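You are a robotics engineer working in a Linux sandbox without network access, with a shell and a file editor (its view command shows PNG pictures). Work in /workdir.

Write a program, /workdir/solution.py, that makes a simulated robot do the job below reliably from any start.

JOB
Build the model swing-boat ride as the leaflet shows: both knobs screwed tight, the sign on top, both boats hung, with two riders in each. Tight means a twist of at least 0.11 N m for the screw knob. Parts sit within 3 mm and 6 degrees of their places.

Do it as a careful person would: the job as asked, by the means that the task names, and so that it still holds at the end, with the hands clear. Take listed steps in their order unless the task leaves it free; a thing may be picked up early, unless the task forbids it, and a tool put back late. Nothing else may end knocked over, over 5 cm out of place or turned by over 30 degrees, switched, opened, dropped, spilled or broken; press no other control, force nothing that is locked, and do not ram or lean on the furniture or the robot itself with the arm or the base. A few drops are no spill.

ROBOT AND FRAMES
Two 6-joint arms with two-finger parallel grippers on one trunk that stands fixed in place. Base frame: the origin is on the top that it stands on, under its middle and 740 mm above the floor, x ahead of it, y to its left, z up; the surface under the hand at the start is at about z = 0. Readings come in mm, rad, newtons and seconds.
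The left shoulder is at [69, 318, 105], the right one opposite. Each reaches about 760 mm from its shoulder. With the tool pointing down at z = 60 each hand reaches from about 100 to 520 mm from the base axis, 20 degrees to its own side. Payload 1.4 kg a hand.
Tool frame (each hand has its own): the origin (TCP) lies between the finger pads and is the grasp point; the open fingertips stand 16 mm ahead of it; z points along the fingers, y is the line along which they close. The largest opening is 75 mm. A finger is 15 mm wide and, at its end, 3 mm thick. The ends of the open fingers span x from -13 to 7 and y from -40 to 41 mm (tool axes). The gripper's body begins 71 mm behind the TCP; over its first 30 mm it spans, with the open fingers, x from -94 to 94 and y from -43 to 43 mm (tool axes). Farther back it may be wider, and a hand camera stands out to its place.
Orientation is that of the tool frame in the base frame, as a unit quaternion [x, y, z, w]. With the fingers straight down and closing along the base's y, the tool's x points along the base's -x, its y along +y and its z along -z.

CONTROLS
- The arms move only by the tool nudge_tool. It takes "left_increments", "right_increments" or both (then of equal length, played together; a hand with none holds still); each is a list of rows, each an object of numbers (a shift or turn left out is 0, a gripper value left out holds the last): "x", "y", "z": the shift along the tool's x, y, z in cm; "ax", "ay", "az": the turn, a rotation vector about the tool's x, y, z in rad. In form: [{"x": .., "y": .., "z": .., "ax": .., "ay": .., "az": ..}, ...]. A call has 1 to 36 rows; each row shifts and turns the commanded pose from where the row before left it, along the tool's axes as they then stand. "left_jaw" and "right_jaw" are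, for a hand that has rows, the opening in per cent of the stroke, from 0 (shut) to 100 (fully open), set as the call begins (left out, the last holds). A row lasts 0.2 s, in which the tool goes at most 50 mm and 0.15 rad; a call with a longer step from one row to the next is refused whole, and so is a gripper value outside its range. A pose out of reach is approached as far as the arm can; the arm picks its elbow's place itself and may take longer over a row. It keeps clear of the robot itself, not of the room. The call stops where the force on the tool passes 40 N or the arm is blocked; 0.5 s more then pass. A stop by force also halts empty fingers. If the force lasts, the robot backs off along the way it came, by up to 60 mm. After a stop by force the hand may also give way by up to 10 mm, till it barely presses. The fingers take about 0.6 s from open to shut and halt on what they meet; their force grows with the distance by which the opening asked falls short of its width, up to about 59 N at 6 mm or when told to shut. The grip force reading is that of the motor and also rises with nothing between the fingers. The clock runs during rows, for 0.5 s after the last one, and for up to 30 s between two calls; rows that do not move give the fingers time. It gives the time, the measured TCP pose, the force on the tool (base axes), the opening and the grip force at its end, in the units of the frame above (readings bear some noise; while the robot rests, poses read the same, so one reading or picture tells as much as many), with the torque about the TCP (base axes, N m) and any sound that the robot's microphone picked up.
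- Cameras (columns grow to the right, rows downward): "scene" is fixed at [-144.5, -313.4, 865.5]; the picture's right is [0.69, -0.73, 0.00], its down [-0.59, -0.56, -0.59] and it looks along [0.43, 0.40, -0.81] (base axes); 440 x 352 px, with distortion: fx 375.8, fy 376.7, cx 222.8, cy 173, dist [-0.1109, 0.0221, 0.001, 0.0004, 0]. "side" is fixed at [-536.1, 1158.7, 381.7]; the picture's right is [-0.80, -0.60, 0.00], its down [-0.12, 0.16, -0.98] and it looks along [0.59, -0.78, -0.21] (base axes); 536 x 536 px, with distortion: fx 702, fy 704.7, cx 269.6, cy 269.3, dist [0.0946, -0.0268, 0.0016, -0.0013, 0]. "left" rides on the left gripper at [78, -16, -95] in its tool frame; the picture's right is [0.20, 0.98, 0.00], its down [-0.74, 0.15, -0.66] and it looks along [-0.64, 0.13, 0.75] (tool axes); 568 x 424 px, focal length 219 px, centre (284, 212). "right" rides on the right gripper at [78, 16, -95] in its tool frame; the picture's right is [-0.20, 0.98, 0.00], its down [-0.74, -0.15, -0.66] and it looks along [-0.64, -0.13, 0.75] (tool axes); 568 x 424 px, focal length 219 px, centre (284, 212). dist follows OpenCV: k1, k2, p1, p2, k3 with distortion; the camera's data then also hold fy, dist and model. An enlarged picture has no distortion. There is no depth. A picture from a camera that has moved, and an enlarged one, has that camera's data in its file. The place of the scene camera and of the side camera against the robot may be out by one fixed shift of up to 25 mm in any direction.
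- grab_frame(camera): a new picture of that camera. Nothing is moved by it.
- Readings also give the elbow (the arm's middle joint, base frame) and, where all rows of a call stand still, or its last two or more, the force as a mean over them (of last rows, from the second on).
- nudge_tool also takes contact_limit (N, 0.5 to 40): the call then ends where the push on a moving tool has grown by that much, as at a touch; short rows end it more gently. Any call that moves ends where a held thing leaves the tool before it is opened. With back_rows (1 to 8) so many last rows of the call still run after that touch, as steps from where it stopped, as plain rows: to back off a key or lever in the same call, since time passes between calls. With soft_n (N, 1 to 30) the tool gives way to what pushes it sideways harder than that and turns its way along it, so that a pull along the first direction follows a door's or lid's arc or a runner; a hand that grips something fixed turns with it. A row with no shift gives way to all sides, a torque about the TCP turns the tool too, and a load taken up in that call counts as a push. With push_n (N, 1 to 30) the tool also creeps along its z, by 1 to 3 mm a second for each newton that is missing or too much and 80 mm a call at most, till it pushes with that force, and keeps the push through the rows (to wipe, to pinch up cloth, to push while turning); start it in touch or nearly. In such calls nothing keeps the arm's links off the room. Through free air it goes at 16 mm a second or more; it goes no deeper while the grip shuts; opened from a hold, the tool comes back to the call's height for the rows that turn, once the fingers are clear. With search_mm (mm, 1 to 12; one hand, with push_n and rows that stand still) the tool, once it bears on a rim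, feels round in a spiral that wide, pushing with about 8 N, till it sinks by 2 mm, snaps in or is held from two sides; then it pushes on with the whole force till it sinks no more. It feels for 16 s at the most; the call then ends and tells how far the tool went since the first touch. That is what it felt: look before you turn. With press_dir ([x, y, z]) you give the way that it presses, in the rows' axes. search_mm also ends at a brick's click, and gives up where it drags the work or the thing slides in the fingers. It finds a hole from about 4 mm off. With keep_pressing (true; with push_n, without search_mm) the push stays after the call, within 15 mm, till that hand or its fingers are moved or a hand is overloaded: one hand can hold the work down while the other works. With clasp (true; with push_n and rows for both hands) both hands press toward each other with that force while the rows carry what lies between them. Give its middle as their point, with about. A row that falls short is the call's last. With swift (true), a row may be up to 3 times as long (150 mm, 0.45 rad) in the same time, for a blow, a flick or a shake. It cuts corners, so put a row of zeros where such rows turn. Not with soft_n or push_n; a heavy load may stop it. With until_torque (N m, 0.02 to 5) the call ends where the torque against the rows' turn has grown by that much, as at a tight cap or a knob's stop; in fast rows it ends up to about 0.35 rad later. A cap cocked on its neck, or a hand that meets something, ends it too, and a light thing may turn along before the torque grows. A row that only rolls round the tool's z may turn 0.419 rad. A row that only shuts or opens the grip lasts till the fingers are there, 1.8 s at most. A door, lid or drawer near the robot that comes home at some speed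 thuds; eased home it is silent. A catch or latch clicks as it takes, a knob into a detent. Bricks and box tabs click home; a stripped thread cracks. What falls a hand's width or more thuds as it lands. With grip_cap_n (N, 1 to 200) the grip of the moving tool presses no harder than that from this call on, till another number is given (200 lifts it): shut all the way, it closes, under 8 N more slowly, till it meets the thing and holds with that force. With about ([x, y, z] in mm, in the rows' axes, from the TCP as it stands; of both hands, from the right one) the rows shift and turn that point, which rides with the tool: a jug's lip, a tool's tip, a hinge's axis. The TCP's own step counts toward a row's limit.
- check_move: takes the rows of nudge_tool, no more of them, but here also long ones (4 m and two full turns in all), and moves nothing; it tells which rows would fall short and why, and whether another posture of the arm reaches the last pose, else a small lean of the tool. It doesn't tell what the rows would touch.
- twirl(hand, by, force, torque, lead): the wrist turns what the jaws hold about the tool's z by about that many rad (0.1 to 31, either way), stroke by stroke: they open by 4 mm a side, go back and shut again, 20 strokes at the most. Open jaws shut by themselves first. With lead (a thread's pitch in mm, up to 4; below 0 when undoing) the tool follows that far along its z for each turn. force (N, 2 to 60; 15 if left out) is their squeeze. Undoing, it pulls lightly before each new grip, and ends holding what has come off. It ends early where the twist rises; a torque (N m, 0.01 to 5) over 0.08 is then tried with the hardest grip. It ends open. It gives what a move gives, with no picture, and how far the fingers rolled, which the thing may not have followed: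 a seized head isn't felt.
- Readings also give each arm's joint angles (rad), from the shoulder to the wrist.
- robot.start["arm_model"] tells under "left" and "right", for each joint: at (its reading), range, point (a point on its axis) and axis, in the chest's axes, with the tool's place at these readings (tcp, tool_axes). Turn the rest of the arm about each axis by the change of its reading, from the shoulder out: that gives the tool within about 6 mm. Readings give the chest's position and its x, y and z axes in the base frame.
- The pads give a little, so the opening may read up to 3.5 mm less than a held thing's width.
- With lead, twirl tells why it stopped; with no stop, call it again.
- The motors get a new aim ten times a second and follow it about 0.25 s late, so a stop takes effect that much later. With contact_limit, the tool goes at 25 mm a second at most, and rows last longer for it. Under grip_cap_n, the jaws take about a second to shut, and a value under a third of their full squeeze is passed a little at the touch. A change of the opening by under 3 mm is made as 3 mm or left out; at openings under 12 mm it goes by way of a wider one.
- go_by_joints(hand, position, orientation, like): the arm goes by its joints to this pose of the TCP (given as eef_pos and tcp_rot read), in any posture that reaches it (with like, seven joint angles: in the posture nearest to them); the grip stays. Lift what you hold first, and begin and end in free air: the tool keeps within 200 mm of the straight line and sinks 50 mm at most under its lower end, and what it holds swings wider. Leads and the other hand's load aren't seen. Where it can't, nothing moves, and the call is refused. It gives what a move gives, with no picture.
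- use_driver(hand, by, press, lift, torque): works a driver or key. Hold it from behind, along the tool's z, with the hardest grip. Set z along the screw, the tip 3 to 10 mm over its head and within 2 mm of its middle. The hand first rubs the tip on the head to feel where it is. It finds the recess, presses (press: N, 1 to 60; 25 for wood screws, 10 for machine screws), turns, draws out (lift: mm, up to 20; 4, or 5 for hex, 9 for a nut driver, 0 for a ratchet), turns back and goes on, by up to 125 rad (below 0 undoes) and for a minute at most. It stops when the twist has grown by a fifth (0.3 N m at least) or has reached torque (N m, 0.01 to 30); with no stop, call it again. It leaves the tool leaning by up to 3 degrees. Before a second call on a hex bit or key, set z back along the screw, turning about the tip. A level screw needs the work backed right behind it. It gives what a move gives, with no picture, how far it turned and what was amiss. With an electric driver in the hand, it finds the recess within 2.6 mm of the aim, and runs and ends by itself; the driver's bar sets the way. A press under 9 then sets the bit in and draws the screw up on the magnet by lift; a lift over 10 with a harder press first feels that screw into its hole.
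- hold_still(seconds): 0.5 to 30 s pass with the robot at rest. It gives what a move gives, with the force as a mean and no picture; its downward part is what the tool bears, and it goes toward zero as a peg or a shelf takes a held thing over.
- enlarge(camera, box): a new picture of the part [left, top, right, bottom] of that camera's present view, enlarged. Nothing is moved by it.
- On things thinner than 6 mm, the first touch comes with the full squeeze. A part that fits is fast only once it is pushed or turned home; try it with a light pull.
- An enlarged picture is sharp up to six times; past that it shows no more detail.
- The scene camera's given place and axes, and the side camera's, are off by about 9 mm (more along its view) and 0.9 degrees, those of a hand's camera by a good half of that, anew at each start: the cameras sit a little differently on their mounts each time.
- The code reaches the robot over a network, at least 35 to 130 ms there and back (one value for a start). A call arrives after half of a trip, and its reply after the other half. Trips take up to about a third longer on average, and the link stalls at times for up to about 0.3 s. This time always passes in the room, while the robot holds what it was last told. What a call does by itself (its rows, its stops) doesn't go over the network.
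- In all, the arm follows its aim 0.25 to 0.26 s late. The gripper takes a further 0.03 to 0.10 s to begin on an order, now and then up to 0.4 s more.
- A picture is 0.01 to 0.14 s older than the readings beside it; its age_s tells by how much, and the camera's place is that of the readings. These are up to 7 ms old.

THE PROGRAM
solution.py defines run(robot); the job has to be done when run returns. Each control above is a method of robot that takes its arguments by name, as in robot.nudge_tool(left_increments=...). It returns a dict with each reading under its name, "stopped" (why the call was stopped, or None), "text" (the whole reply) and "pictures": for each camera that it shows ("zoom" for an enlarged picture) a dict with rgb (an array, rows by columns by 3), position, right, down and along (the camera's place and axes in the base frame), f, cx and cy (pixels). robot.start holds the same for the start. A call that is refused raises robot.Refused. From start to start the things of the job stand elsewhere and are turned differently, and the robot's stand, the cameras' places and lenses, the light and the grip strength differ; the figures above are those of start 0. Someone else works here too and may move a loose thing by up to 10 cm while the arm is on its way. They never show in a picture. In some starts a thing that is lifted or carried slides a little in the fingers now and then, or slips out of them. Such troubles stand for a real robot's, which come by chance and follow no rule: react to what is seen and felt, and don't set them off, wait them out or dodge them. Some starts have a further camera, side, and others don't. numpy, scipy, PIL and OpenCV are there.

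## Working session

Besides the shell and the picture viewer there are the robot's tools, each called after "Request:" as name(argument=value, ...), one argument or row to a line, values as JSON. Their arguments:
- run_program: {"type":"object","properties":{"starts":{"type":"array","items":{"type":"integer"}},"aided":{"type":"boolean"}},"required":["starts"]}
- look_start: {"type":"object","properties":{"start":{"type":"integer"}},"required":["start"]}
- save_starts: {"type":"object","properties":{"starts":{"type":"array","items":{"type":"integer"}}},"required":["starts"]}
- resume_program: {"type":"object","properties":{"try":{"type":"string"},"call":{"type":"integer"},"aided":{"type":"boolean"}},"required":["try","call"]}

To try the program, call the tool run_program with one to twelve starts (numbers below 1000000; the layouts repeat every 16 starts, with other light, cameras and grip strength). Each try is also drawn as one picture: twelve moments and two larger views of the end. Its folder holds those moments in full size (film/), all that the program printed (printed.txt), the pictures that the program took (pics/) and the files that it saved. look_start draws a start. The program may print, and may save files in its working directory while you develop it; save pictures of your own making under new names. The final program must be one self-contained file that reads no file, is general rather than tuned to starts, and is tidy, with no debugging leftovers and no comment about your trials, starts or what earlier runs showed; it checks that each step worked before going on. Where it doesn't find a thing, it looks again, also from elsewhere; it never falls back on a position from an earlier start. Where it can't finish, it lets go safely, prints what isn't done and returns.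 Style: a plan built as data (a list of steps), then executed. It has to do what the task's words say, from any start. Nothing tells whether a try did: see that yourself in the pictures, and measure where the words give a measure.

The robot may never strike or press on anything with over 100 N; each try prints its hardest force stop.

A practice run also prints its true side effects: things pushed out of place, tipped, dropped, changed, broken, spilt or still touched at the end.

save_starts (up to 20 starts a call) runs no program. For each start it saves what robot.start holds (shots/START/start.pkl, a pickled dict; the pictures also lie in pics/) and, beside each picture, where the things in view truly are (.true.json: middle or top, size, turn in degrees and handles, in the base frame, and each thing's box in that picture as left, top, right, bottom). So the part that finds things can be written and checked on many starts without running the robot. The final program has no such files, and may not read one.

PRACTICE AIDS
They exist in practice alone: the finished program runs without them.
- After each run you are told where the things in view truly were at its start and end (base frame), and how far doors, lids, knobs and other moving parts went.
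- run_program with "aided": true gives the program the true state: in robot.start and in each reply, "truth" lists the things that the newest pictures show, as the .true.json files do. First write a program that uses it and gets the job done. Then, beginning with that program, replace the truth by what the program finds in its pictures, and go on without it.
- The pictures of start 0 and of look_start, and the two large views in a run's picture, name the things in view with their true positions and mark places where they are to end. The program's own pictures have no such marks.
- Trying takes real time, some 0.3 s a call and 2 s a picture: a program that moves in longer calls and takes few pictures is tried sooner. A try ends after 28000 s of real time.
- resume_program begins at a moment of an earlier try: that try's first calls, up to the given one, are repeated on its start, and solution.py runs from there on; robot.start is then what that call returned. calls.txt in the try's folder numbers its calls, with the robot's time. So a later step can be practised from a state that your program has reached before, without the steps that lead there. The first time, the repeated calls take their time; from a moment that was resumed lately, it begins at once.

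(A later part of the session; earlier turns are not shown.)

```bash
cd /workdir/dev; ls -la; wc -l p*_*.py devlib.py; cat build.sh; cat p0_head.py p1_geom.py p2_vision.py p3_kin.py
```

```text
total 220
drwxr-xr-x 2 agent agent 4096 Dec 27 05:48 .
drwxr-xr-x 8 agent agent 4096 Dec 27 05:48 ..
-rw-r--r-- 1 agent agent 1325 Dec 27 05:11 b1.py
-rwxr-xr-x 1 agent agent  145 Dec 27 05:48 build.sh
-rw-r--r-- 1 agent agent 4457 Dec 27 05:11 bundle.py
-rw-r--r-- 1 agent agent 1844 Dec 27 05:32 c1.py
-rw-r--r-- 1 agent agent  976 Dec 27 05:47 c10.py
-rw-r--r-- 1 agent agent 2405 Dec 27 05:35 c2.py
-rw-r--r-- 1 agent agent  361 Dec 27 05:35 c3.py
-rw-r--r-- 1 agent agent  920 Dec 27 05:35 c4.py
-rw-r--r-- 1 agent agent 2574 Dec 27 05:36 c5.py
-rw-r--r-- 1 agent agent 1022 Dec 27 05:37 c6.py
-rw-r--r-- 1 agent agent  829 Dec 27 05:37 c7.py
-rw-r--r-- 1 agent agent  575 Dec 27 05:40 c8.py
-rw-r--r-- 1 agent agent 1160 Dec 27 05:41 c9.py
-rw-r--r-- 1 agent agent 3767 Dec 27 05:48 devlib.py
-rw-r--r-- 1 agent agent  960 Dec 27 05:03 e1.py
-rw-r--r-- 1 agent agent 1952 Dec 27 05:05 e2.py
-rw-r--r-- 1 agent agent  769 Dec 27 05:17 e3.py
-rw-r--r-- 1 agent agent 2383 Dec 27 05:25 e4.py
-rw-r--r-- 1 agent agent 1134 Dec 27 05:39 e5.py
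-rw-r--r-- 1 agent agent 3255 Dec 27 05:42 f1.py
-rw-r--r-- 1 agent agent 1281 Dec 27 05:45 f2.py
-rw-r--r-- 1 agent agent 1317 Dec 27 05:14 g1.py
-rw-r--r-- 1 agent agent  999 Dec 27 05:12 k1.py
-rw-r--r-- 1 agent agent 1324 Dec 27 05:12 k2.py
-rw-r--r-- 1 agent agent 1372 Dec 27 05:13 k3.py
-rw-r--r-- 1 agent agent 1808 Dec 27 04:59 kin.py
-rw-r--r-- 1 agent agent 1094 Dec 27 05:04 lp.py
-rw-r--r-- 1 agent agent  849 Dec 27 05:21 m1.py
-rw-r--r-- 1 agent agent 1449 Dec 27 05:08 meas.py
-rw-r--r-- 1 agent agent 2188 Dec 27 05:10 meas2.py
-rw-r--r-- 1 agent agent  640 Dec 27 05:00 mont.py
-rw-r--r-- 1 agent agent 1294 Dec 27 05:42 off.py
-rw-r--r-- 1 agent agent  200 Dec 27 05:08 p0_head.py
-rw-r--r-- 1 agent agent 6551 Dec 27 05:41 p1_geom.py
-rw-r--r-- 1 agent agent 7104 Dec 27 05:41 p2_vision.py
-rw-r--r-- 1 agent agent 4315 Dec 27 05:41 p3_kin.py
-rw-r--r-- 1 agent agent 3982 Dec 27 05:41 p4_parts.py
-rw-r--r-- 1 agent agent 6385 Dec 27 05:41 p5_track.py
-rw-r--r-- 1 agent agent 5612 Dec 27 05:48 p6_arm.py
-rw-r--r-- 1 agent agent 6923 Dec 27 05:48 p7_plan.py
-rw-r--r-- 1 agent agent 4976 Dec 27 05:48 p8_act.py
-rw-r--r-- 1 agent agent 2822 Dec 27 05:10 shapes_dev.py
-rw-r--r-- 1 agent agent 1108 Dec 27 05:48 x1.py
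-rw-r--r-- 1 agent agent 2073 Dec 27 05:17 xj.py
-rw-r--r-- 1 agent agent 2480 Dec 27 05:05 xlib.py
    9 p0_head.py
  163 p1_geom.py
  134 p2_vision.py
   83 p3_kin.py
   68 p4_parts.py
  123 p5_track.py
  114 p6_arm.py
  138 p7_plan.py
   98 p8_act.py
   62 devlib.py
  992 total
#!/bin/bash
# build.sh TAIL  : dev build
cd /workdir/dev; cat p[0-9]*_*.py devlib.py "$@" > ../solution.py; python3 -m py_compile ../solution.py
"""Builds the model swing-boat ride in the order of its leaflet."""
import itertools

import cv2
import numpy as np
from scipy.spatial import ConvexHull
from scipy.spatial.transform import Rotation


# ---------------------------------------------------------------- geometry

X, Y, Z = np.eye(3)


def unit(v):
    return v / np.maximum(np.linalg.norm(v, axis=-1, keepdims=True), 1e-12)


def turn(vector):
    """Rotation matrix of a rotation vector (rad)."""
    return cv2.Rodrigues(np.asarray(vector, float))[0]


def turn_of(matrix):
    """Rotation vector (rad) of a rotation matrix."""
    return Rotation.from_matrix(matrix[:3, :3]).as_rotvec()


def pose(position=(0, 0, 0), rotation=None):
    T = np.eye(4)
    T[:3, 3] = position
    if rotation is not None:
        T[:3, :3] = rotation
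    return T


def shift(x=0.0, y=0.0, z=0.0):
    return pose((x, y, z))


def spin(axis, degrees):
    return pose(rotation=turn(axis * np.radians(degrees)))


def inverse(T):
    return pose(-T[:3, :3].T @ T[:3, 3], T[:3, :3].T)


def apply(T, points):
    return np.asarray(points, float) @ T[:3, :3].T + T[:3, 3]


def small(step):
    """Pose of six numbers: a shift (mm) and a rotation vector (rad)."""
    return pose(step[:3], turn(step[3:]))


def gap(A, B):
    """Shift and rotation vector, in the common frame's axes, that take pose A to pose B."""
    return np.r_[B[:3, 3] - A[:3, 3], turn_of(B[:3, :3] @ A[:3, :3].T)]


def between(A, B, part):
    step = gap(A, B) * part
    return pose(A[:3, 3] + step[:3], turn(step[3:]) @ A[:3, :3])


def heading(T):
    return np.degrees(np.arctan2(T[1, 0], T[0, 0]))


def lean(T):
    return np.degrees(np.arccos(np.clip(T[2, 2], -1, 1)))


class Solid:
    """A convex piece of one colour."""

    def __init__(self, points, colour):
        points = np.asarray(points, float)
        hull = ConvexHull(points)
        _, first, face = np.unique(hull.equations.round(5) + 0.0, axis=0, return_index=True, return_inverse=True)
        self.planes, self.colour = hull.equations[first], colour
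        self.corners = points[hull.vertices]
        self.middle = (self.corners.min(0) + self.corners.max(0)) / 2
        self.radius = np.linalg.norm(self.corners - self.middle, axis=1).max()
        face = face.ravel()
        self.edges = [(points[a], points[b], self.planes[face[i], :3], self.planes[face[j], :3])
                      for i, corners in enumerate(hull.simplices)
                      for k, j in enumerate(hull.neighbors[i]) if i < j and face[i] != face[j]
                      for a, b in [np.delete(corners, k)]]

    def depth(self, points):
        """How far outside (above 0) or inside (below 0) the points lie."""
        return (points @ self.planes[:, :3].T + self.planes[:, 3]).max(1)

    def hit(self, origin, rays):
        """Distance along each unit ray to the piece, inf where it misses."""
        found = np.full(len(rays), np.inf)
        to_middle = self.middle - origin
        near = np.flatnonzero(to_middle @ to_middle - np.maximum(rays @ to_middle, 0) ** 2 < self.radius ** 2)
        if len(near):
            slope = rays[near] @ self.planes[:, :3].T
            reach = -(self.planes[:, :3] @ origin + self.planes[:, 3]) / np.where(abs(slope) < 1e-9, 1e-9, slope)
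            enter = np.where(slope < -1e-9, reach, 0).max(1)
            leave = np.where(slope < -1e-9, np.inf, reach).min(1)
            found[near] = np.where(enter < leave, enter, np.inf)
        return found


def box(x, y, z, colour):
    return Solid([(a, b, c) for a in x for b in y for c in z], colour)


def slab(outline, axis, half, colour):
    """An outline (across, up), thickened along the x (0) or y (1) axis."""
    return Solid([(s, a, up) if axis == 0 else (a, s, up) for a, up in outline for s in (-half, half)], colour)


def circle(radius, count=24):
    angle = (np.arange(count) + 0.5) * 2 * np.pi / count
    return radius * (1 + (np.pi / count) ** 2 / 3) * np.c_[np.cos(angle), np.sin(angle)]


def lathe(profile, colour, axis=2, count=24):
    """A turned piece from (radius, height) pairs, round the z (2) or x (0) axis."""
    return Solid([(a, b, h) if axis == 2 else (h, a, b) for r, h in profile for a, b in circle(r, count)], colour)


def oblong(half_x, half_y):
    return np.array([(-half_x, -half_y), (half_x, -half_y), (half_x, half_y), (-half_x, half_y)], float)


class Shape:
    """A thing's solids and the rims of its holes, with points spread along all their edges."""

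    def __init__(self, solids, rims=(), spacing=1.5):
        self.solids = solids
        rows = []
        for index, solid in enumerate(solids):
            rows += [(a, b, m, n, index, False) for a, b, m, n in solid.edges]
        for index, outline, height in rims:
            loop = np.c_[outline, np.full(len(outline), height)]
            rows += [(a, b, Z, unit(np.cross(Z, b - a)), index, True) for a, b in zip(loop, np.roll(loop, -1, 0))]
        counts = [max(1, round(np.linalg.norm(row[1] - row[0]) / spacing)) for row in rows]
        start, end, first, second, owner, rim = (np.repeat(np.array(column), counts, axis=0) for column in zip(*rows))
        points = start + (end - start) * np.concatenate([(np.arange(n) + 0.5) / n for n in counts])[:, None]
        free = np.all([solid.depth(points) > -0.2 for solid in solids], axis=0)
        self.points, self.tangents = points[free], unit(end - start)[free]
        self.first, self.second, self.owner, self.rim = first[free], second[free], owner[free], rim[free]
        self.corners = np.vstack([solid.corners for solid in solids])
        self.low, self.high = self.corners.min(0), self.corners.max(0)
        self.middle = (self.low + self.high) / 2
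        self.radius = np.linalg.norm(self.corners - self.middle, axis=1).max()
        self.planes = np.vstack([solid.planes for solid in solids])
        self.firsts = np.cumsum([0] + [len(solid.planes) for solid in solids[:-1]])
        probes = np.vstack([self.corners, self.points])
        self.probes = probes[np.unique(probes // 2.5, axis=0, return_index=True)[1]]

    def distance(self, points, cap):
        """How far the nearest of the points is from the shape, up to the cap; below 0 inside."""
        near = points[np.all((points > self.low - cap) & (points < self.high + cap), axis=1)]
        if not len(near):
            return cap
        return min(cap, np.maximum.reduceat(near @ self.planes[:, :3].T + self.planes[:, 3], self.firsts, axis=1).min())


def apart(first, A, second, B, cap):
    """Distance between two shapes at the poses A and B, up to the cap."""
    T = inverse(A) @ B
    cap = first.distance(apply(T, second.probes), cap)
    return second.distance(apply(inverse(T), first.probes), cap) if cap > 0 else cap


# ---------------------------------------------------------------- seeing

# Colour: hue range (degrees), saturation range and brightness range.
COLOURS = {
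    "green": ((95, 175), (0.2, 2), (0.08, 2)),
    "red": ((-20, 11), (0.36, 2), (0.15, 2)),
    "yellow": ((38, 68), (0.33, 2), (0.35, 2)),
    "orange": ((8, 31), (0.62, 2), (0.4, 2)),
    "blue": ((-155, -110), (0.3, 2), (0.12, 2)),
    "wood": ((16, 40), (0.27, 0.75), (0.15, 2)),
    "white": ((-999, 999), (-1, 0.22), (0.5, 2)),
    "dark": ((-999, 999), (-1, 2), (-1, 0.36)),
    "finger": ((-999, 999), (-1, 0.3), (-1, 0.55)),
}
SOFTNESS = (5.0, 0.12, 0.15)


def likeness(rgb, colour):
    """How well (0 to 1) pixels, as floats from 0 to 1, match a named colour."""
    hsv = cv2.cvtColor(rgb, cv2.COLOR_RGB2HSV)
    hsv[..., 0] = (hsv[..., 0] + 180) % 360 - 180
    match = 1.0
    for k, (low, high) in enumerate(COLOURS[colour]):
        match = match * np.clip(0.5 + np.minimum(hsv[..., k] - low, high - hsv[..., k]) / SOFTNESS[k], 0, 1)
    return match


def camera_pose(data):
    return pose(data["position"], Rotation.from_matrix(np.c_[data["right"], data["down"], data["along"]]).as_matrix())


class Picture:
    """An undistorted picture; points are given in the camera's frame (right, down, along)."""

    def __init__(self, data):
        self.rgb = data["rgb"].astype(np.float32) / 255
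        self.f, self.centre = data["f"], np.array([data["cx"], data["cy"]]) - 0.5
        self.size = np.array(self.rgb.shape[1::-1])

    def project(self, points):
        return points[..., :2] / np.maximum(points[..., 2:], 1e-3) * self.f + self.centre

    def rays(self, pixels):
        return unit(np.c_[(pixels - self.centre) / self.f, np.ones(len(pixels))])

    def holds(self, pixels, margin=0):
        return np.all((pixels >= margin) & (pixels <= self.size - 1 - margin), axis=-1)

    def sample(self, pixels):
        pixels = pixels.astype(np.float32)
        return cv2.remap(self.rgb, pixels[..., 0], pixels[..., 1], cv2.INTER_LINEAR, borderMode=cv2.BORDER_REPLICATE)


def cast(rays, scene):
    """Distance to, and colour of, what each ray from the camera meets first; scene lists (shape, pose)."""
    nearest, colour = np.full(len(rays), np.inf), np.full(len(rays), "", dtype="U8")
    for shape, T in scene:
        middle = apply(T, shape.middle)
        near = np.flatnonzero(middle @ middle - np.maximum(rays @ middle, 0) ** 2 < shape.radius ** 2)
        if len(near):
            origin, local = inverse(T)[:3, 3], rays[near] @ T[:3, :3]
            for solid in shape.solids:
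                distance = solid.hit(origin, local)
                first = distance < nearest[near]
                nearest[near[first]], colour[near[first]] = distance[first], solid.colour
    return nearest, colour


def outline(picture, shape, T, scene, most=220):
    """Edge points of a shape that should show in the picture: indices, and outward normals in it."""
    view = shape.points - inverse(T)[:3, 3]
    facing = np.sum(view * shape.first, 1), np.sum(view * shape.second, 1)
    index = np.flatnonzero(np.where(shape.rim, facing[0] < -0.15 * np.linalg.norm(view, axis=1),
                                    facing[0] * facing[1] < 0))
    points = apply(T, shape.points[index])
    pixels = picture.project(points)
    keep = (points[:, 2] > 15) & picture.holds(pixels, 4)
    keep &= np.array([solid.colour in COLOURS for solid in shape.solids])[shape.owner[index]]
    index, points, pixels = index[keep], points[keep], pixels[keep]
    if not len(index):
        return index, pixels
    ahead = picture.project(points + 0.1 * shape.tangents[index] @ T[:3, :3].T) - pixels
    normals = unit(ahead[:, ::-1] * [1, -1])
    outward = np.where(shape.rim[index, None], shape.second[index], shape.first[index] + shape.second[index])
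    middles = apply(T, np.array([solid.middle for solid in shape.solids])[shape.owner[index]])
    inner = np.where(shape.rim[index, None], points - 0.1 * outward @ T[:3, :3].T, points + 0.01 * (middles - points))
    normals *= np.where(np.sum((picture.project(inner) - pixels) * normals, 1) > 0, -1, 1)[:, None]
    cell = np.c_[pixels // 2.5, np.round(normals)].astype(int)
    pick = np.sort(np.unique(cell, axis=0, return_index=True)[1])
    pick = pick[np.linspace(0, len(pick) - 1, min(len(pick), 2 * most)).astype(int)]
    index, points, pixels, normals = index[pick], points[pick], pixels[pick], normals[pick]

    distance = np.linalg.norm(points, axis=1)
    own = np.array([solid.colour for solid in shape.solids])[shape.owner[index]]
    depth, colour = cast(picture.rays(np.vstack([pixels - 1.5 * normals, pixels + 2.5 * normals])), scene)
    (inside, outside), (near, far) = colour.reshape(2, -1), depth.reshape(2, -1)
    slack = np.where(shape.rim[index], 3 + 20 * distance / picture.f, 0)
    keep = (inside == own) & (cast(unit(points), scene)[0] > distance - 1.5)
    keep &= np.where(shape.rim[index], (outside == own) & (np.minimum(near, far) > distance - slack),
                     (outside != own) & (far > distance - 6))
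    pick = np.flatnonzero(keep)
    pick = pick[np.linspace(0, len(pick) - 1, min(len(pick), most)).astype(int)]
    return index[pick], normals[pick]


def find_edges(picture, pixels, normals, colours, rims, reach):
    """Searches along each normal for the thing's edge: offsets (px) and how clear each edge is (0 to 1)."""
    band = 3
    offsets = np.arange(-reach - band - 1, reach + band + 2)
    line = pixels[:, None] + offsets[None, :, None] * normals[:, None]
    across = (normals[:, ::-1] * [1, -1])[:, None]
    rgb = sum(picture.sample(line + side * across) for side in (-1, 0, 1)) / np.float32(3)
    level = np.zeros(rgb.shape[:2])
    for colour in set(colours):
        level[colours == colour] = likeness(rgb[colours == colour], colour)
    total, light = np.cumsum(level, 1), np.cumsum(rgb[..., 1] + 0.02, 1)
    at = np.arange(band + 1, len(offsets) - band - 1)
    within, beyond = (total[:, at - 1] - total[:, at - band - 1]) / band, (total[:, at + band] - total[:, at]) / band
    brightening = (light[:, at + band] - light[:, at]) / (light[:, at - 1] - light[:, at - band - 1])
    step = np.where(rims[:, None], np.clip(3 - 3 * brightening, 0, 1) * within, within - beyond)
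    step = np.where((colours == "finger")[:, None], np.clip(3 - 3 / brightening, 0, 1) * within, step)
    slope = np.zeros(rgb.shape[:2])
    slope[:, 1:-1] = np.linalg.norm(rgb[:, 2:] - rgb[:, :-2], axis=2)
    clear = np.maximum(step, 0) * np.clip(slope[:, at] / 0.15, 0, 1)
    clear *= picture.holds(line[:, at], 2)
    score = clear * (1 + slope[:, at]) * np.exp(-0.5 * (offsets[at] / (reach + 1)) ** 2)
    rows, best = np.arange(len(pixels)), score.argmax(1)
    around = at[best, None] + np.arange(-1, 2)
    peak = np.take_along_axis(around, slope[rows[:, None], around].argmax(1)[:, None], 1)[:, 0]
    before, top, after = (slope[rows, peak + k] for k in (-1, 0, 1))
    fine = np.clip(0.5 * (after - before) / np.maximum(2 * top - before - after, 1e-3), -0.7, 0.7)
    return offsets[peak] + fine, clear[rows, best]


# ---------------------------------------------------------------- the arms' kinematics

JOINTS = [0, 1, 3, 4, 5, 6]
DOWN = np.diag([-1.0, 1.0, -1.0, 1.0])


def tool_pose(position, azimuth, tilt):
    """Fingers closing level, leaning from straight down toward the azimuth by the tilt (degrees)."""
    return pose(position) @ spin(Z, azimuth) @ spin(Y, -tilt) @ DOWN


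def wrap(angle):
    return (angle + np.pi) % (2 * np.pi) - np.pi


class Kinematics:
    """One arm as its motors read it: a turning base, three parallel hinges and a two-joint wrist."""

    def __init__(self, model, chest):
        self.at = np.array(model["at"])[JOINTS]
        self.low, self.high = np.array(model["range"])[JOINTS].T
        self.points = np.array(model["point"])[JOINTS] + chest
        self.axes = unit(np.array(model["axis"])[JOINTS])
        self.tool = pose(np.add(model["tcp"], chest), Rotation.from_matrix(np.transpose(model["tool_axes"])).as_matrix())
        self.crosses = np.cross(self.axes[:, None], -np.eye(3))
        along = np.linalg.lstsq(np.c_[self.axes[4], -self.axes[5]], self.points[5] - self.points[4], rcond=None)[0]
        wrist = self.points[4] + along[0] * self.axes[4]
        self.wrist = apply(inverse(self.tool), wrist)
        self.roll_axis, self.bend_axis = self.axes[5] @ self.tool[:3, :3], self.axes[4] @ self.tool[:3, :3]
        out = np.cross(self.axes[1], Z)
        self.azimuth = np.arctan2(out[1], out[0])
        flat = lambda v: v @ out + 1j * v[..., 2]
        chain = flat(np.vstack([self.points[1:4], wrist]) - self.points[0])
        self.shoulder, self.links = chain[0], np.diff(chain)
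        self.bend_way = np.sign(np.cross(self.axes[4], self.axes[5]) @ self.axes[1])
        self.roll_way = flat(self.axes[5])
        self.bend = np.arcsin(self.axes[5] @ self.axes[1])
        self.bend_flat = flat(self.axes[4])

    def forward(self, q):
        """The tool's pose, and each joint's axis and point."""
        angle = (q - self.at)[:, None, None]
        turns = np.eye(3) + np.sin(angle) * self.crosses + (1 - np.cos(angle)) * self.crosses @ self.crosses
        R, t, axes, points = np.eye(3), np.zeros(3), np.zeros((6, 3)), np.zeros((6, 3))
        for j in range(6):
            axes[j], points[j] = R @ self.axes[j], R @ self.points[j] + t
            R = R @ turns[j]
            t = points[j] - R @ self.points[j]
        return pose(t, R) @ self.tool, axes, points

    def jacobian(self, q, point=None, on_tool=(0, 0, 0)):
        """Shift of a point riding on the tool, and the tool's turn, for each joint's turn."""
        T, axes, points = self.forward(q)
        return np.vstack([np.cross(axes, (apply(T, on_tool) if point is None else point) - points).T, axes.T])

    def solve(self, T):
        """Joint angles for a tool pose, elbow up; None where the arm is too short."""
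        wrist = apply(T, self.wrist) - self.points[0]
        azimuth = np.arctan2(wrist[1], wrist[0])
        out = np.array([np.cos(azimuth), np.sin(azimuth), 0])
        side, roll_axis = np.cross(Z, out), T[:3, :3] @ self.roll_axis
        pitch = (roll_axis @ out + 1j * roll_axis[2]) / self.roll_way
        pitch /= abs(pitch) + 1e-12
        span = wrist @ out + 1j * wrist[2] - pitch * self.links[2] - self.shoulder
        upper, fore = abs(self.links[:2])
        cosine = (abs(span) ** 2 + upper ** 2 - fore ** 2) / (2 * abs(span) * upper)
        if abs(cosine) > 1:
            return None
        elbow = upper * span / abs(span) * np.exp(1j * np.arccos(cosine))
        hinges = np.diff(np.r_[0, -np.angle([elbow / self.links[0], (span - elbow) / self.links[1], pitch])])
        bend_axis = (pitch * self.bend_flat).real * out + (pitch * self.bend_flat).imag * Z
        carried = T[:3, :3] @ self.bend_axis
        change = np.r_[(azimuth - self.azimuth) * self.axes[0, 2], hinges,
                       (np.arcsin(np.clip(roll_axis @ side, -1, 1)) - self.bend) * self.bend_way,
                       np.arctan2(np.cross(bend_axis, carried) @ roll_axis, bend_axis @ carried)]
        middle = (self.low + self.high) / 2
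        return middle + wrap(self.at + change - middle)

    def room(self, q):
        """How far (rad) the joints are from their ends."""
        return -1.0 if q is None else float(np.minimum(q - self.low, self.high - q).min())
```

```bash
cd /workdir/dev; cat p4_parts.py p5_track.py p6_arm.py
```

```text
# ---------------------------------------------------------------- the kit and the gripper (mm)

BASE_TOP, BOARD_TOP = 22.0, 20.0
SLOT_X, TENON_DEPTH = 100.0, 14.0
SHOULDER, STUD_TOP, BEAM_HALF = 135.0, 156.0, 6.0
TAB_DEPTH, HANGER_X, PIVOT = 11.0, 50.0, 110.0
DECK, SEAT_Y, SEAT_DEPTH = 21.8, 29.0, 15.0
SIDES = (-1, 1)


def mirrored(half_outline):
    return [(side * a, up) for side in SIDES for a, up in half_outline]


def kit_shapes():
    frame = [slab(mirrored([(56.3, 0), (52, 11.8)]), 0, 5.8, "red"),
             slab(mirrored([(14.3, 112), (11.8, SHOULDER)]), 0, 5.8, "red"),
             box((-5.8, 5.8), (-30, 30), (-TENON_DEPTH, 0), "tenon"),
             box((-3.7, 3.7), (-26, 26), (56.3, 64), "yellow"),
             lathe([(3, SHOULDER), (3, STUD_TOP - 1), (2, STUD_TOP)], "brass", count=12)]
    frame += [slab([(s * 52, 11.8), (s * 40.5, 11.8), (s * 2.8, 112), (s * 14.3, 112)], 0, 5.8, "red") for s in SIDES]
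    beam = [box((-20, 20), (-9, 9), (-BEAM_HALF, BEAM_HALF), "yellow")]
    beam += [box((s * 88.2, s * 112), (-11, 11), (-BEAM_HALF, BEAM_HALF), "yellow") for s in SIDES]
    beam += [lathe([(5, s * 20), (5, s * 88.2)], "yellow", 0) for s in SIDES]
    beam += [lathe([(7.8, s * x - 0.9), (7.8, s * x + 0.9)], "green", 0) for s in SIDES for x in (41.2, 59.2)]
    boat = [slab(mirrored([(28.2, 0), (43.9, 9), (49.1, DECK)]), 0, 14.8, "orange")]
    boat += [slab([(s * 43, DECK), (s * 49.1, DECK), (s * 51.8, 28.5)], 0, 14.8, "orange") for s in SIDES]
    boat += [slab(piece, 0, 3.8, "white") for piece in (
        [(-3, DECK), (3, DECK), (3, 48.7), (-3, 51.2)], [(3, 48.7), (-3, 51.2), (12, 71), (18.2, 69)],
        [(12, 71), (18.2, 69), (18.2, 103.5), (12, 103.5)],
        [(18.2, 103.5), (12, 103.5), (0, 117.2), (0, 135.4), (12.1, 131.4)],
        [(-17.9, 103.5), (-11, 103.5), (0, 117.2), (0, 135.4), (-12.1, 131.4)])]
    knob = [lathe([(12.9, 6.7), (13.1, 11.4), (13.1, 20.3), (10.1, 24.8)], "blue"),
            lathe([(10.1, 24.8), (5.5, 27.4), (1, 28.4)], "yellow"), lathe([(9, 0), (9, 6.7)], "brass")]
    rider = [lathe([(8.8, 0), (8.8, 19.4), (3.6, 23.5)], "blue"), lathe([(4, 23.5), (7, 28), (7, 33)], "skin"),
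             lathe([(7.5, 33), (7.5, 36), (4, 38.5), (1, 39)], "dark")]
    sign = [slab(mirrored([(34, 0), (34, 26), (17.9, 32.9)]) + [(0, 36)], 1, 3, "white"),
            box((-12, 12), (-3, 3), (-TAB_DEPTH, 0), "tenon")]
    return {
        "board": Shape([box((-120, 120), (-140, 140), (0, BOARD_TOP), "wood")]),
        "base": Shape([box((-125, 125), (-65, 65), (0, BASE_TOP), "green")],
                      [(0, oblong(6.35, 30.5) + [s * SLOT_X, 0], BASE_TOP) for s in SIDES]),
        "frame": Shape(frame),
        "beam": Shape(beam, [(0, oblong(12.6, 3.6), BEAM_HALF)]
                      + [(k + 1, circle(3.7, 16) + [s * SLOT_X, 0], BEAM_HALF) for k, s in enumerate(SIDES)]),
        "boat": Shape(boat, [(0, circle(9.5) + [0, s * SEAT_Y], DECK) for s in SIDES]),
        "knob": Shape(knob), "rider": Shape(rider), "sign": Shape(sign),
    }


def finger_shape(side):
    """One finger, its pad at y = 0. A cut gives z, then x, inner y and outer y at its two edges."""
    cuts = [(15.8, -3.9, 0, 2, 6.1, 0, 2.7), (12, -8.4, 0, 4.4, 6.4, -0.2, 3.5), (-10.6, -28.2, 0.7, 6.1, 6.4, 0.6, 7.4),
            (-23.7, -42, 1.6, 10.1, 6.7, 1.4, 12.4), (-46.6, -77.4, 5, 14, 6.8, 2.7, 21.9), (-62, -94, 5, 20, 7, 3, 27)]
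    rings = [[(x, side * y, cut[0]) for x, *ys in (cut[1:4], cut[4:]) for y in ys] for cut in cuts]
    return Shape([Solid(a + b, "finger" if a[0][2] > -40 else "steel") for a, b in zip(rings, rings[1:])], spacing=2)


def palm_shape():
    motor = Solid([(x - 44.5, y, z) for x, y in circle(33, 12) for z in (-87, -200)], "steel")
    return Shape([box((-94, 8), (-45, 45), (-90, -60), "steel"), motor,
                  box((-20, 65), (-25, 25), (-134, -112), "steel")], spacing=8)


def camera_shape():
    return Shape([box((-20, 20), (-20, 20), (-34, -1), "steel")], spacing=8)


# ---------------------------------------------------------------- what the robot believes

def adjoint(T):
    """Takes a small shift and turn in T's own axes to the same motion in the outer frame."""
    A = np.zeros((6, 6))
    A[:3, :3] = A[3:, 3:] = T[:3, :3]
    A[:3, 3:] = np.cross(T[:3, 3], T[:3, :3].T).T
    return A


def spread(x=0.0, y=0.0, z=0.0, about_x=0.0, about_y=0.0, about_z=0.0):
    """Standard deviations of a pose, given in mm and degrees."""
    return np.r_[x, y, z, np.radians([about_x, about_y, about_z])]


class Body:
    """Something that rides on a parent (or the table); its pose's error is six entries of the world's state."""

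    def __init__(self, world, kind, shape, parent, local, doubt):
        self.world, self.kind, self.shape, self.parent, self.local = world, kind, shape, parent, local
        self.slots = world.grow(doubt)
        world.bodies.append(self)

    @property
    def pose(self):
        own = self.local @ small(self.world.state[self.slots])
        return own if self.parent is None else self.parent.pose @ own

    def motions(self):
        """How each entry of the state moves this body."""
        G = np.zeros((6, len(self.world.state))) if self.parent is None else self.parent.motions()
        G[:, self.slots] += adjoint(self.pose)
        return G

    def loosen(self, doubt, frame=None):
        """Adds doubt, given in the axes of a frame (the body's own if left out)."""
        A = np.diag(doubt) if frame is None else adjoint(inverse(self.pose) @ frame) * doubt
        self.world.doubt[self.slots, self.slots] += A @ A.T

    def put(self, parent, T, doubt, frame=None):
        """From now on the body rides on this parent; it stands at T."""
        self.parent, self.local = parent, T if parent is None else inverse(parent.pose) @ T
        self.world.doubt[self.slots, :] = self.world.doubt[:, self.slots] = 0
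        self.loosen(doubt, frame)

    def rides_on(self, other):
        return self is other or (self.parent is not None and self.parent.rides_on(other))


class World:
    """Poses of all things and the errors of both arms, kept in one Kalman filter."""

    def __init__(self):
        self.state, self.doubt, self.bodies = np.zeros(0), np.zeros((0, 0)), []

    def grow(self, doubt):
        slots = slice(len(self.state), len(self.state) + len(doubt))
        self.state, self.doubt = np.r_[self.state, np.zeros(len(doubt))], np.pad(self.doubt, (0, len(doubt)))
        self.doubt[slots, slots] = np.diag(np.square(doubt))
        return slots

    def scene(self, camera):
        view = inverse(camera)
        return [(body.shape, view @ body.pose) for body in self.bodies if body.shape]

    def levers(self, picture, camera, body, index, normals):
        """Edge points in the picture, and how far each moves along its normal for a small motion of the body."""
        C, points = camera.pose, apply(body.pose, body.shape.points[index])
        seen = apply(inverse(C), points)
        push = np.c_[normals, -np.sum(normals * seen[:, :2], 1) / seen[:, 2]] * picture.f / seen[:, 2:] @ C[:3, :3].T
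        return picture.project(seen), np.c_[push, np.cross(points, push)], picture.f / seen[:, 2]

    def fit(self, camera, pictures, bodies):
        """Moves the state till the bodies' outlines lie on the pictures' edges; gives the new doubt and each body's match."""
        prior, doubt, match = self.state.copy(), self.doubt, {}
        reaches, outlines = {}, {}
        for stage in range(7):
            scene, C = self.scene(camera.pose), inverse(camera.pose)
            sightings, last = [], stage > 0
            for picture, body in itertools.product(pictures, bodies):
                key = picture, body
                if reaches.get(key, np.inf) > 7:
                    outlines[key] = outline(picture, body.shape, C @ body.pose, scene)
                index, normals = outlines[key]
                if len(index) < 8:
                    reaches[key] = 8 if stage < 2 else 0
                    continue
                G = body.motions() - camera.motions()
                pixels, levers, scale = self.levers(picture, camera, body, index, normals)
                wander = np.sqrt(np.percentile(np.sum(levers @ (G @ doubt @ G.T) * levers, 1), 80))
                reach = int(np.clip(max(3 * wander + 1, 0.4 * reaches.get(key, 0)), 3, 45))
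                reaches[key], last = reach, last and reach <= max(4, 0.8 * scale.mean())
                if reach > 1.2 * body.shape.radius * scale.mean():
                    continue
                colours = np.array([solid.colour for solid in body.shape.solids])[body.shape.owner[index]]
                offsets, clear = find_edges(picture, pixels, normals, colours, body.shape.rim[index], reach)
                noise = np.hypot(max(0.4, reach / 7), 0.2 * scale)
                weight = clear * (clear > 0.25) * min(1, 30 / len(index)) / noise ** 2
                sightings.append((picture, body, index, normals, pixels + offsets[:, None] * normals, weight, noise, clear))
            for _ in range(3):
                information, pull, match = np.zeros_like(doubt), np.zeros_like(prior), {}
                for picture, body, index, normals, edges, weight, noise, clear in sightings:
                    G = body.motions() - camera.motions()
                    pixels, levers, scale = self.levers(picture, camera, body, index, normals)
                    miss = np.sum((edges - pixels) * normals, 1)
                    weighted = levers.T * weight / (1 + (miss / (2 * noise)) ** 2)
                    information += G.T @ (weighted @ levers) @ G
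                    pull += G.T @ (weighted @ miss)
                    close = (clear > 0.25) & (abs(miss) < np.maximum(1.2, 0.7 * scale))
                    match[body] = np.add(match.get(body, (0, 0)), (close.sum(), len(close)))
                doubt = np.linalg.solve(np.eye(len(prior)) + self.doubt @ information, self.doubt)
                self.state = prior + doubt @ (pull + information @ (self.state - prior))
            if last:
                break
        return (doubt + doubt.T) / 2, {body: good / count for body, (good, count) in match.items()}

    def absorb(self, doubt):
        self.doubt = doubt
        for body in self.bodies:
            body.local = body.local @ small(self.state[body.slots])
            self.state[body.slots] = 0


# ---------------------------------------------------------------- the arms

STROKE = 75.0
OFFSET_DOUBT = np.radians([2.5, 0.6, 0.7, 2.5, 1.3, 1.4])
SLACK = np.radians([0.14, 0.03, 0.0, 0.03, 0.075, 0.055])
SAG = np.radians([0, 0.2, -0.05, 0.33, 0.7, 0]) / 100
STICKING = np.radians([0.3, 0.55, 0.58, 0.5, 0.35, 0.4])
GRIPPER_MIDDLE = (-40, 0, -90)
ELBOW_LIMIT = np.radians(152)
ROW_KEYS = ("x", "y", "z", "ax", "ay", "az")


class Arm:
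    """An arm's readings, its last command, and where its tool truly is by the errors learnt from pictures."""

    def __init__(self, world, name, start):
        self.world, self.name = world, name
        self.kin = Kinematics(start["arm_model"][name], start["chest position"])
        self.kin.high[2] = min(self.kin.high[2], ELBOW_LIMIT)
        self.mount = Body(world, "mount", None, None, pose(self.kin.points[0]), spread(10, 6, 4, 0.4, 1.2))
        self.offsets, self.stray = world.grow(OFFSET_DOUBT), world.grow(np.zeros(6))
        self.q, self.slack, self.sticking = None, np.zeros(6), np.array([-STICKING, 0 * STICKING, STICKING])
        self.cache, self.held = (None, None), None
        self.fingers = [Body(world, "finger", finger_shape(side), self, np.eye(4), spread()) for side in SIDES]
        self.read(start)
        self.command = self.q
        lens = start["pictures"][name]
        mounted = inverse(self.kin.forward(self.q)[0]) @ camera_pose(lens)
        self.camera = Body(world, "camera", camera_shape(), self, mounted, spread(4, 4, 8, 0.6, 0.6, 0.6))
        self.palm = Body(world, "palm", palm_shape(), self, np.eye(4), spread())

    def read(self, reply):
        T = pose(reply[self.name + "_eef_pos"], Rotation.from_quat(reply[self.name + "_tcp_rot"]).as_matrix())
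        q = self.kin.solve(T)
        if q is None:
            q = np.array(reply[self.name + "_joint angles"])[JOINTS]
        if self.q is not None and abs(q - self.q).max() > 0.002:
            self.slack = np.clip(self.slack - (q - self.q), -SLACK, SLACK)
            self.forget(0.08, min(0.9, np.exp(-4 * abs(q - self.q).max())))
        self.q, self.width = q, reply[self.name + "_gripper_width"]
        self.force = np.array(reply[self.name + "_contact_force"])
        self.grip_force = reply[self.name + "_finger_force"]
        for finger, side in zip(self.fingers, SIDES):
            finger.local = shift(y=side * self.width / 2)

    def forget(self, degrees, kept=0.0):
        """Lets the joints' passing errors fade; new ones of this size take their place."""
        world, slots = self.world, self.stray
        world.state[slots] *= kept
        world.doubt[slots, :] *= kept
        world.doubt[:, slots] *= kept
        world.doubt[slots, slots] += np.eye(6) * np.radians(degrees) ** 2 * (1 - kept ** 2)

    def error(self, q):
        """True less read joint angles, leaving out what passes."""
        return self.world.state[self.offsets] - SAG * self.kin.jacobian(q, None, GRIPPER_MIDDLE)[2]

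    def frames(self):
        key = self.q.tobytes() + self.world.state[self.mount.slots.start:self.stray.stop].tobytes() + self.mount.local.tobytes()
        if self.cache[0] != key:
            self.cache = key, self.chain(self.q, self.slack + self.world.state[self.stray])
        return self.cache[1]

    def chain(self, q, passing=0.0):
        """True tool pose, joint axes and joint points at these readings."""
        T, axes, points = self.kin.forward(q + self.error(q) + passing)
        M = self.mount.pose @ shift(*-self.kin.points[0])
        return M @ T, axes @ M[:3, :3].T, apply(M, points)

    @property
    def pose(self):
        return self.frames()[0]

    def motions(self):
        _, axes, points = self.frames()
        G = self.mount.motions()
        G[:, self.offsets] = G[:, self.stray] = np.vstack([np.cross(points, axes).T, axes.T])
        return G

    def rides_on(self, other):
        return self is other

    def joints_for(self, T):
        """Readings at which the tool truly stands at T; None out of reach."""
        q = self.kin.solve(pose(self.kin.points[0]) @ inverse(self.mount.pose) @ T)
        return None if q is None else q - self.error(q)

    def joints_near(self, T):
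        """The same for a pose close by, where the errors just seen still hold."""
        there, here = self.joints_for(T), self.joints_for(self.pose)
        if there is None or here is None:
            raise Setback(f"the {self.name} arm is out of reach")
        return self.q + there - here

    def rows(self, commands):
        """Rows of nudge_tool that lead the command through these joint angles."""
        poses = [self.kin.forward(q)[0] for q in [self.command, *commands]]
        steps = [inverse(A) @ B for A, B in zip(poses, poses[1:])]
        self.command = commands[-1]
        return [dict(zip(ROW_KEYS, np.r_[step[:3, 3] / 10, turn_of(step)].tolist())) for step in steps]

    def balls(self, q):
        """Centres and radii of balls that cover the arm (first rows) and the gripper (last four)."""
        T, _, points = self.kin.forward(q)
        joints = np.vstack([points[0] * [1, 1, 0], points[1:4], apply(T, self.kin.wrist)])
        links = [np.linspace(a, b, count, endpoint=False) for a, b, count in zip(joints, joints[1:], (2, 6, 6, 2))]
        gripper = apply(T, [(-44, 0, -150), (-44, 0, -80), (-8, 0, -18), (88, 0, -112)])
        return np.vstack([*links, gripper]), np.r_[50, 50, [36] * 14, 38, 76, 64, 36]

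    def levers(self, q):
        """About how far (mm) the hand goes for a radian of each joint."""
        return np.linalg.norm(self.kin.jacobian(q)[:3], axis=0) * 0.6 + 60
```

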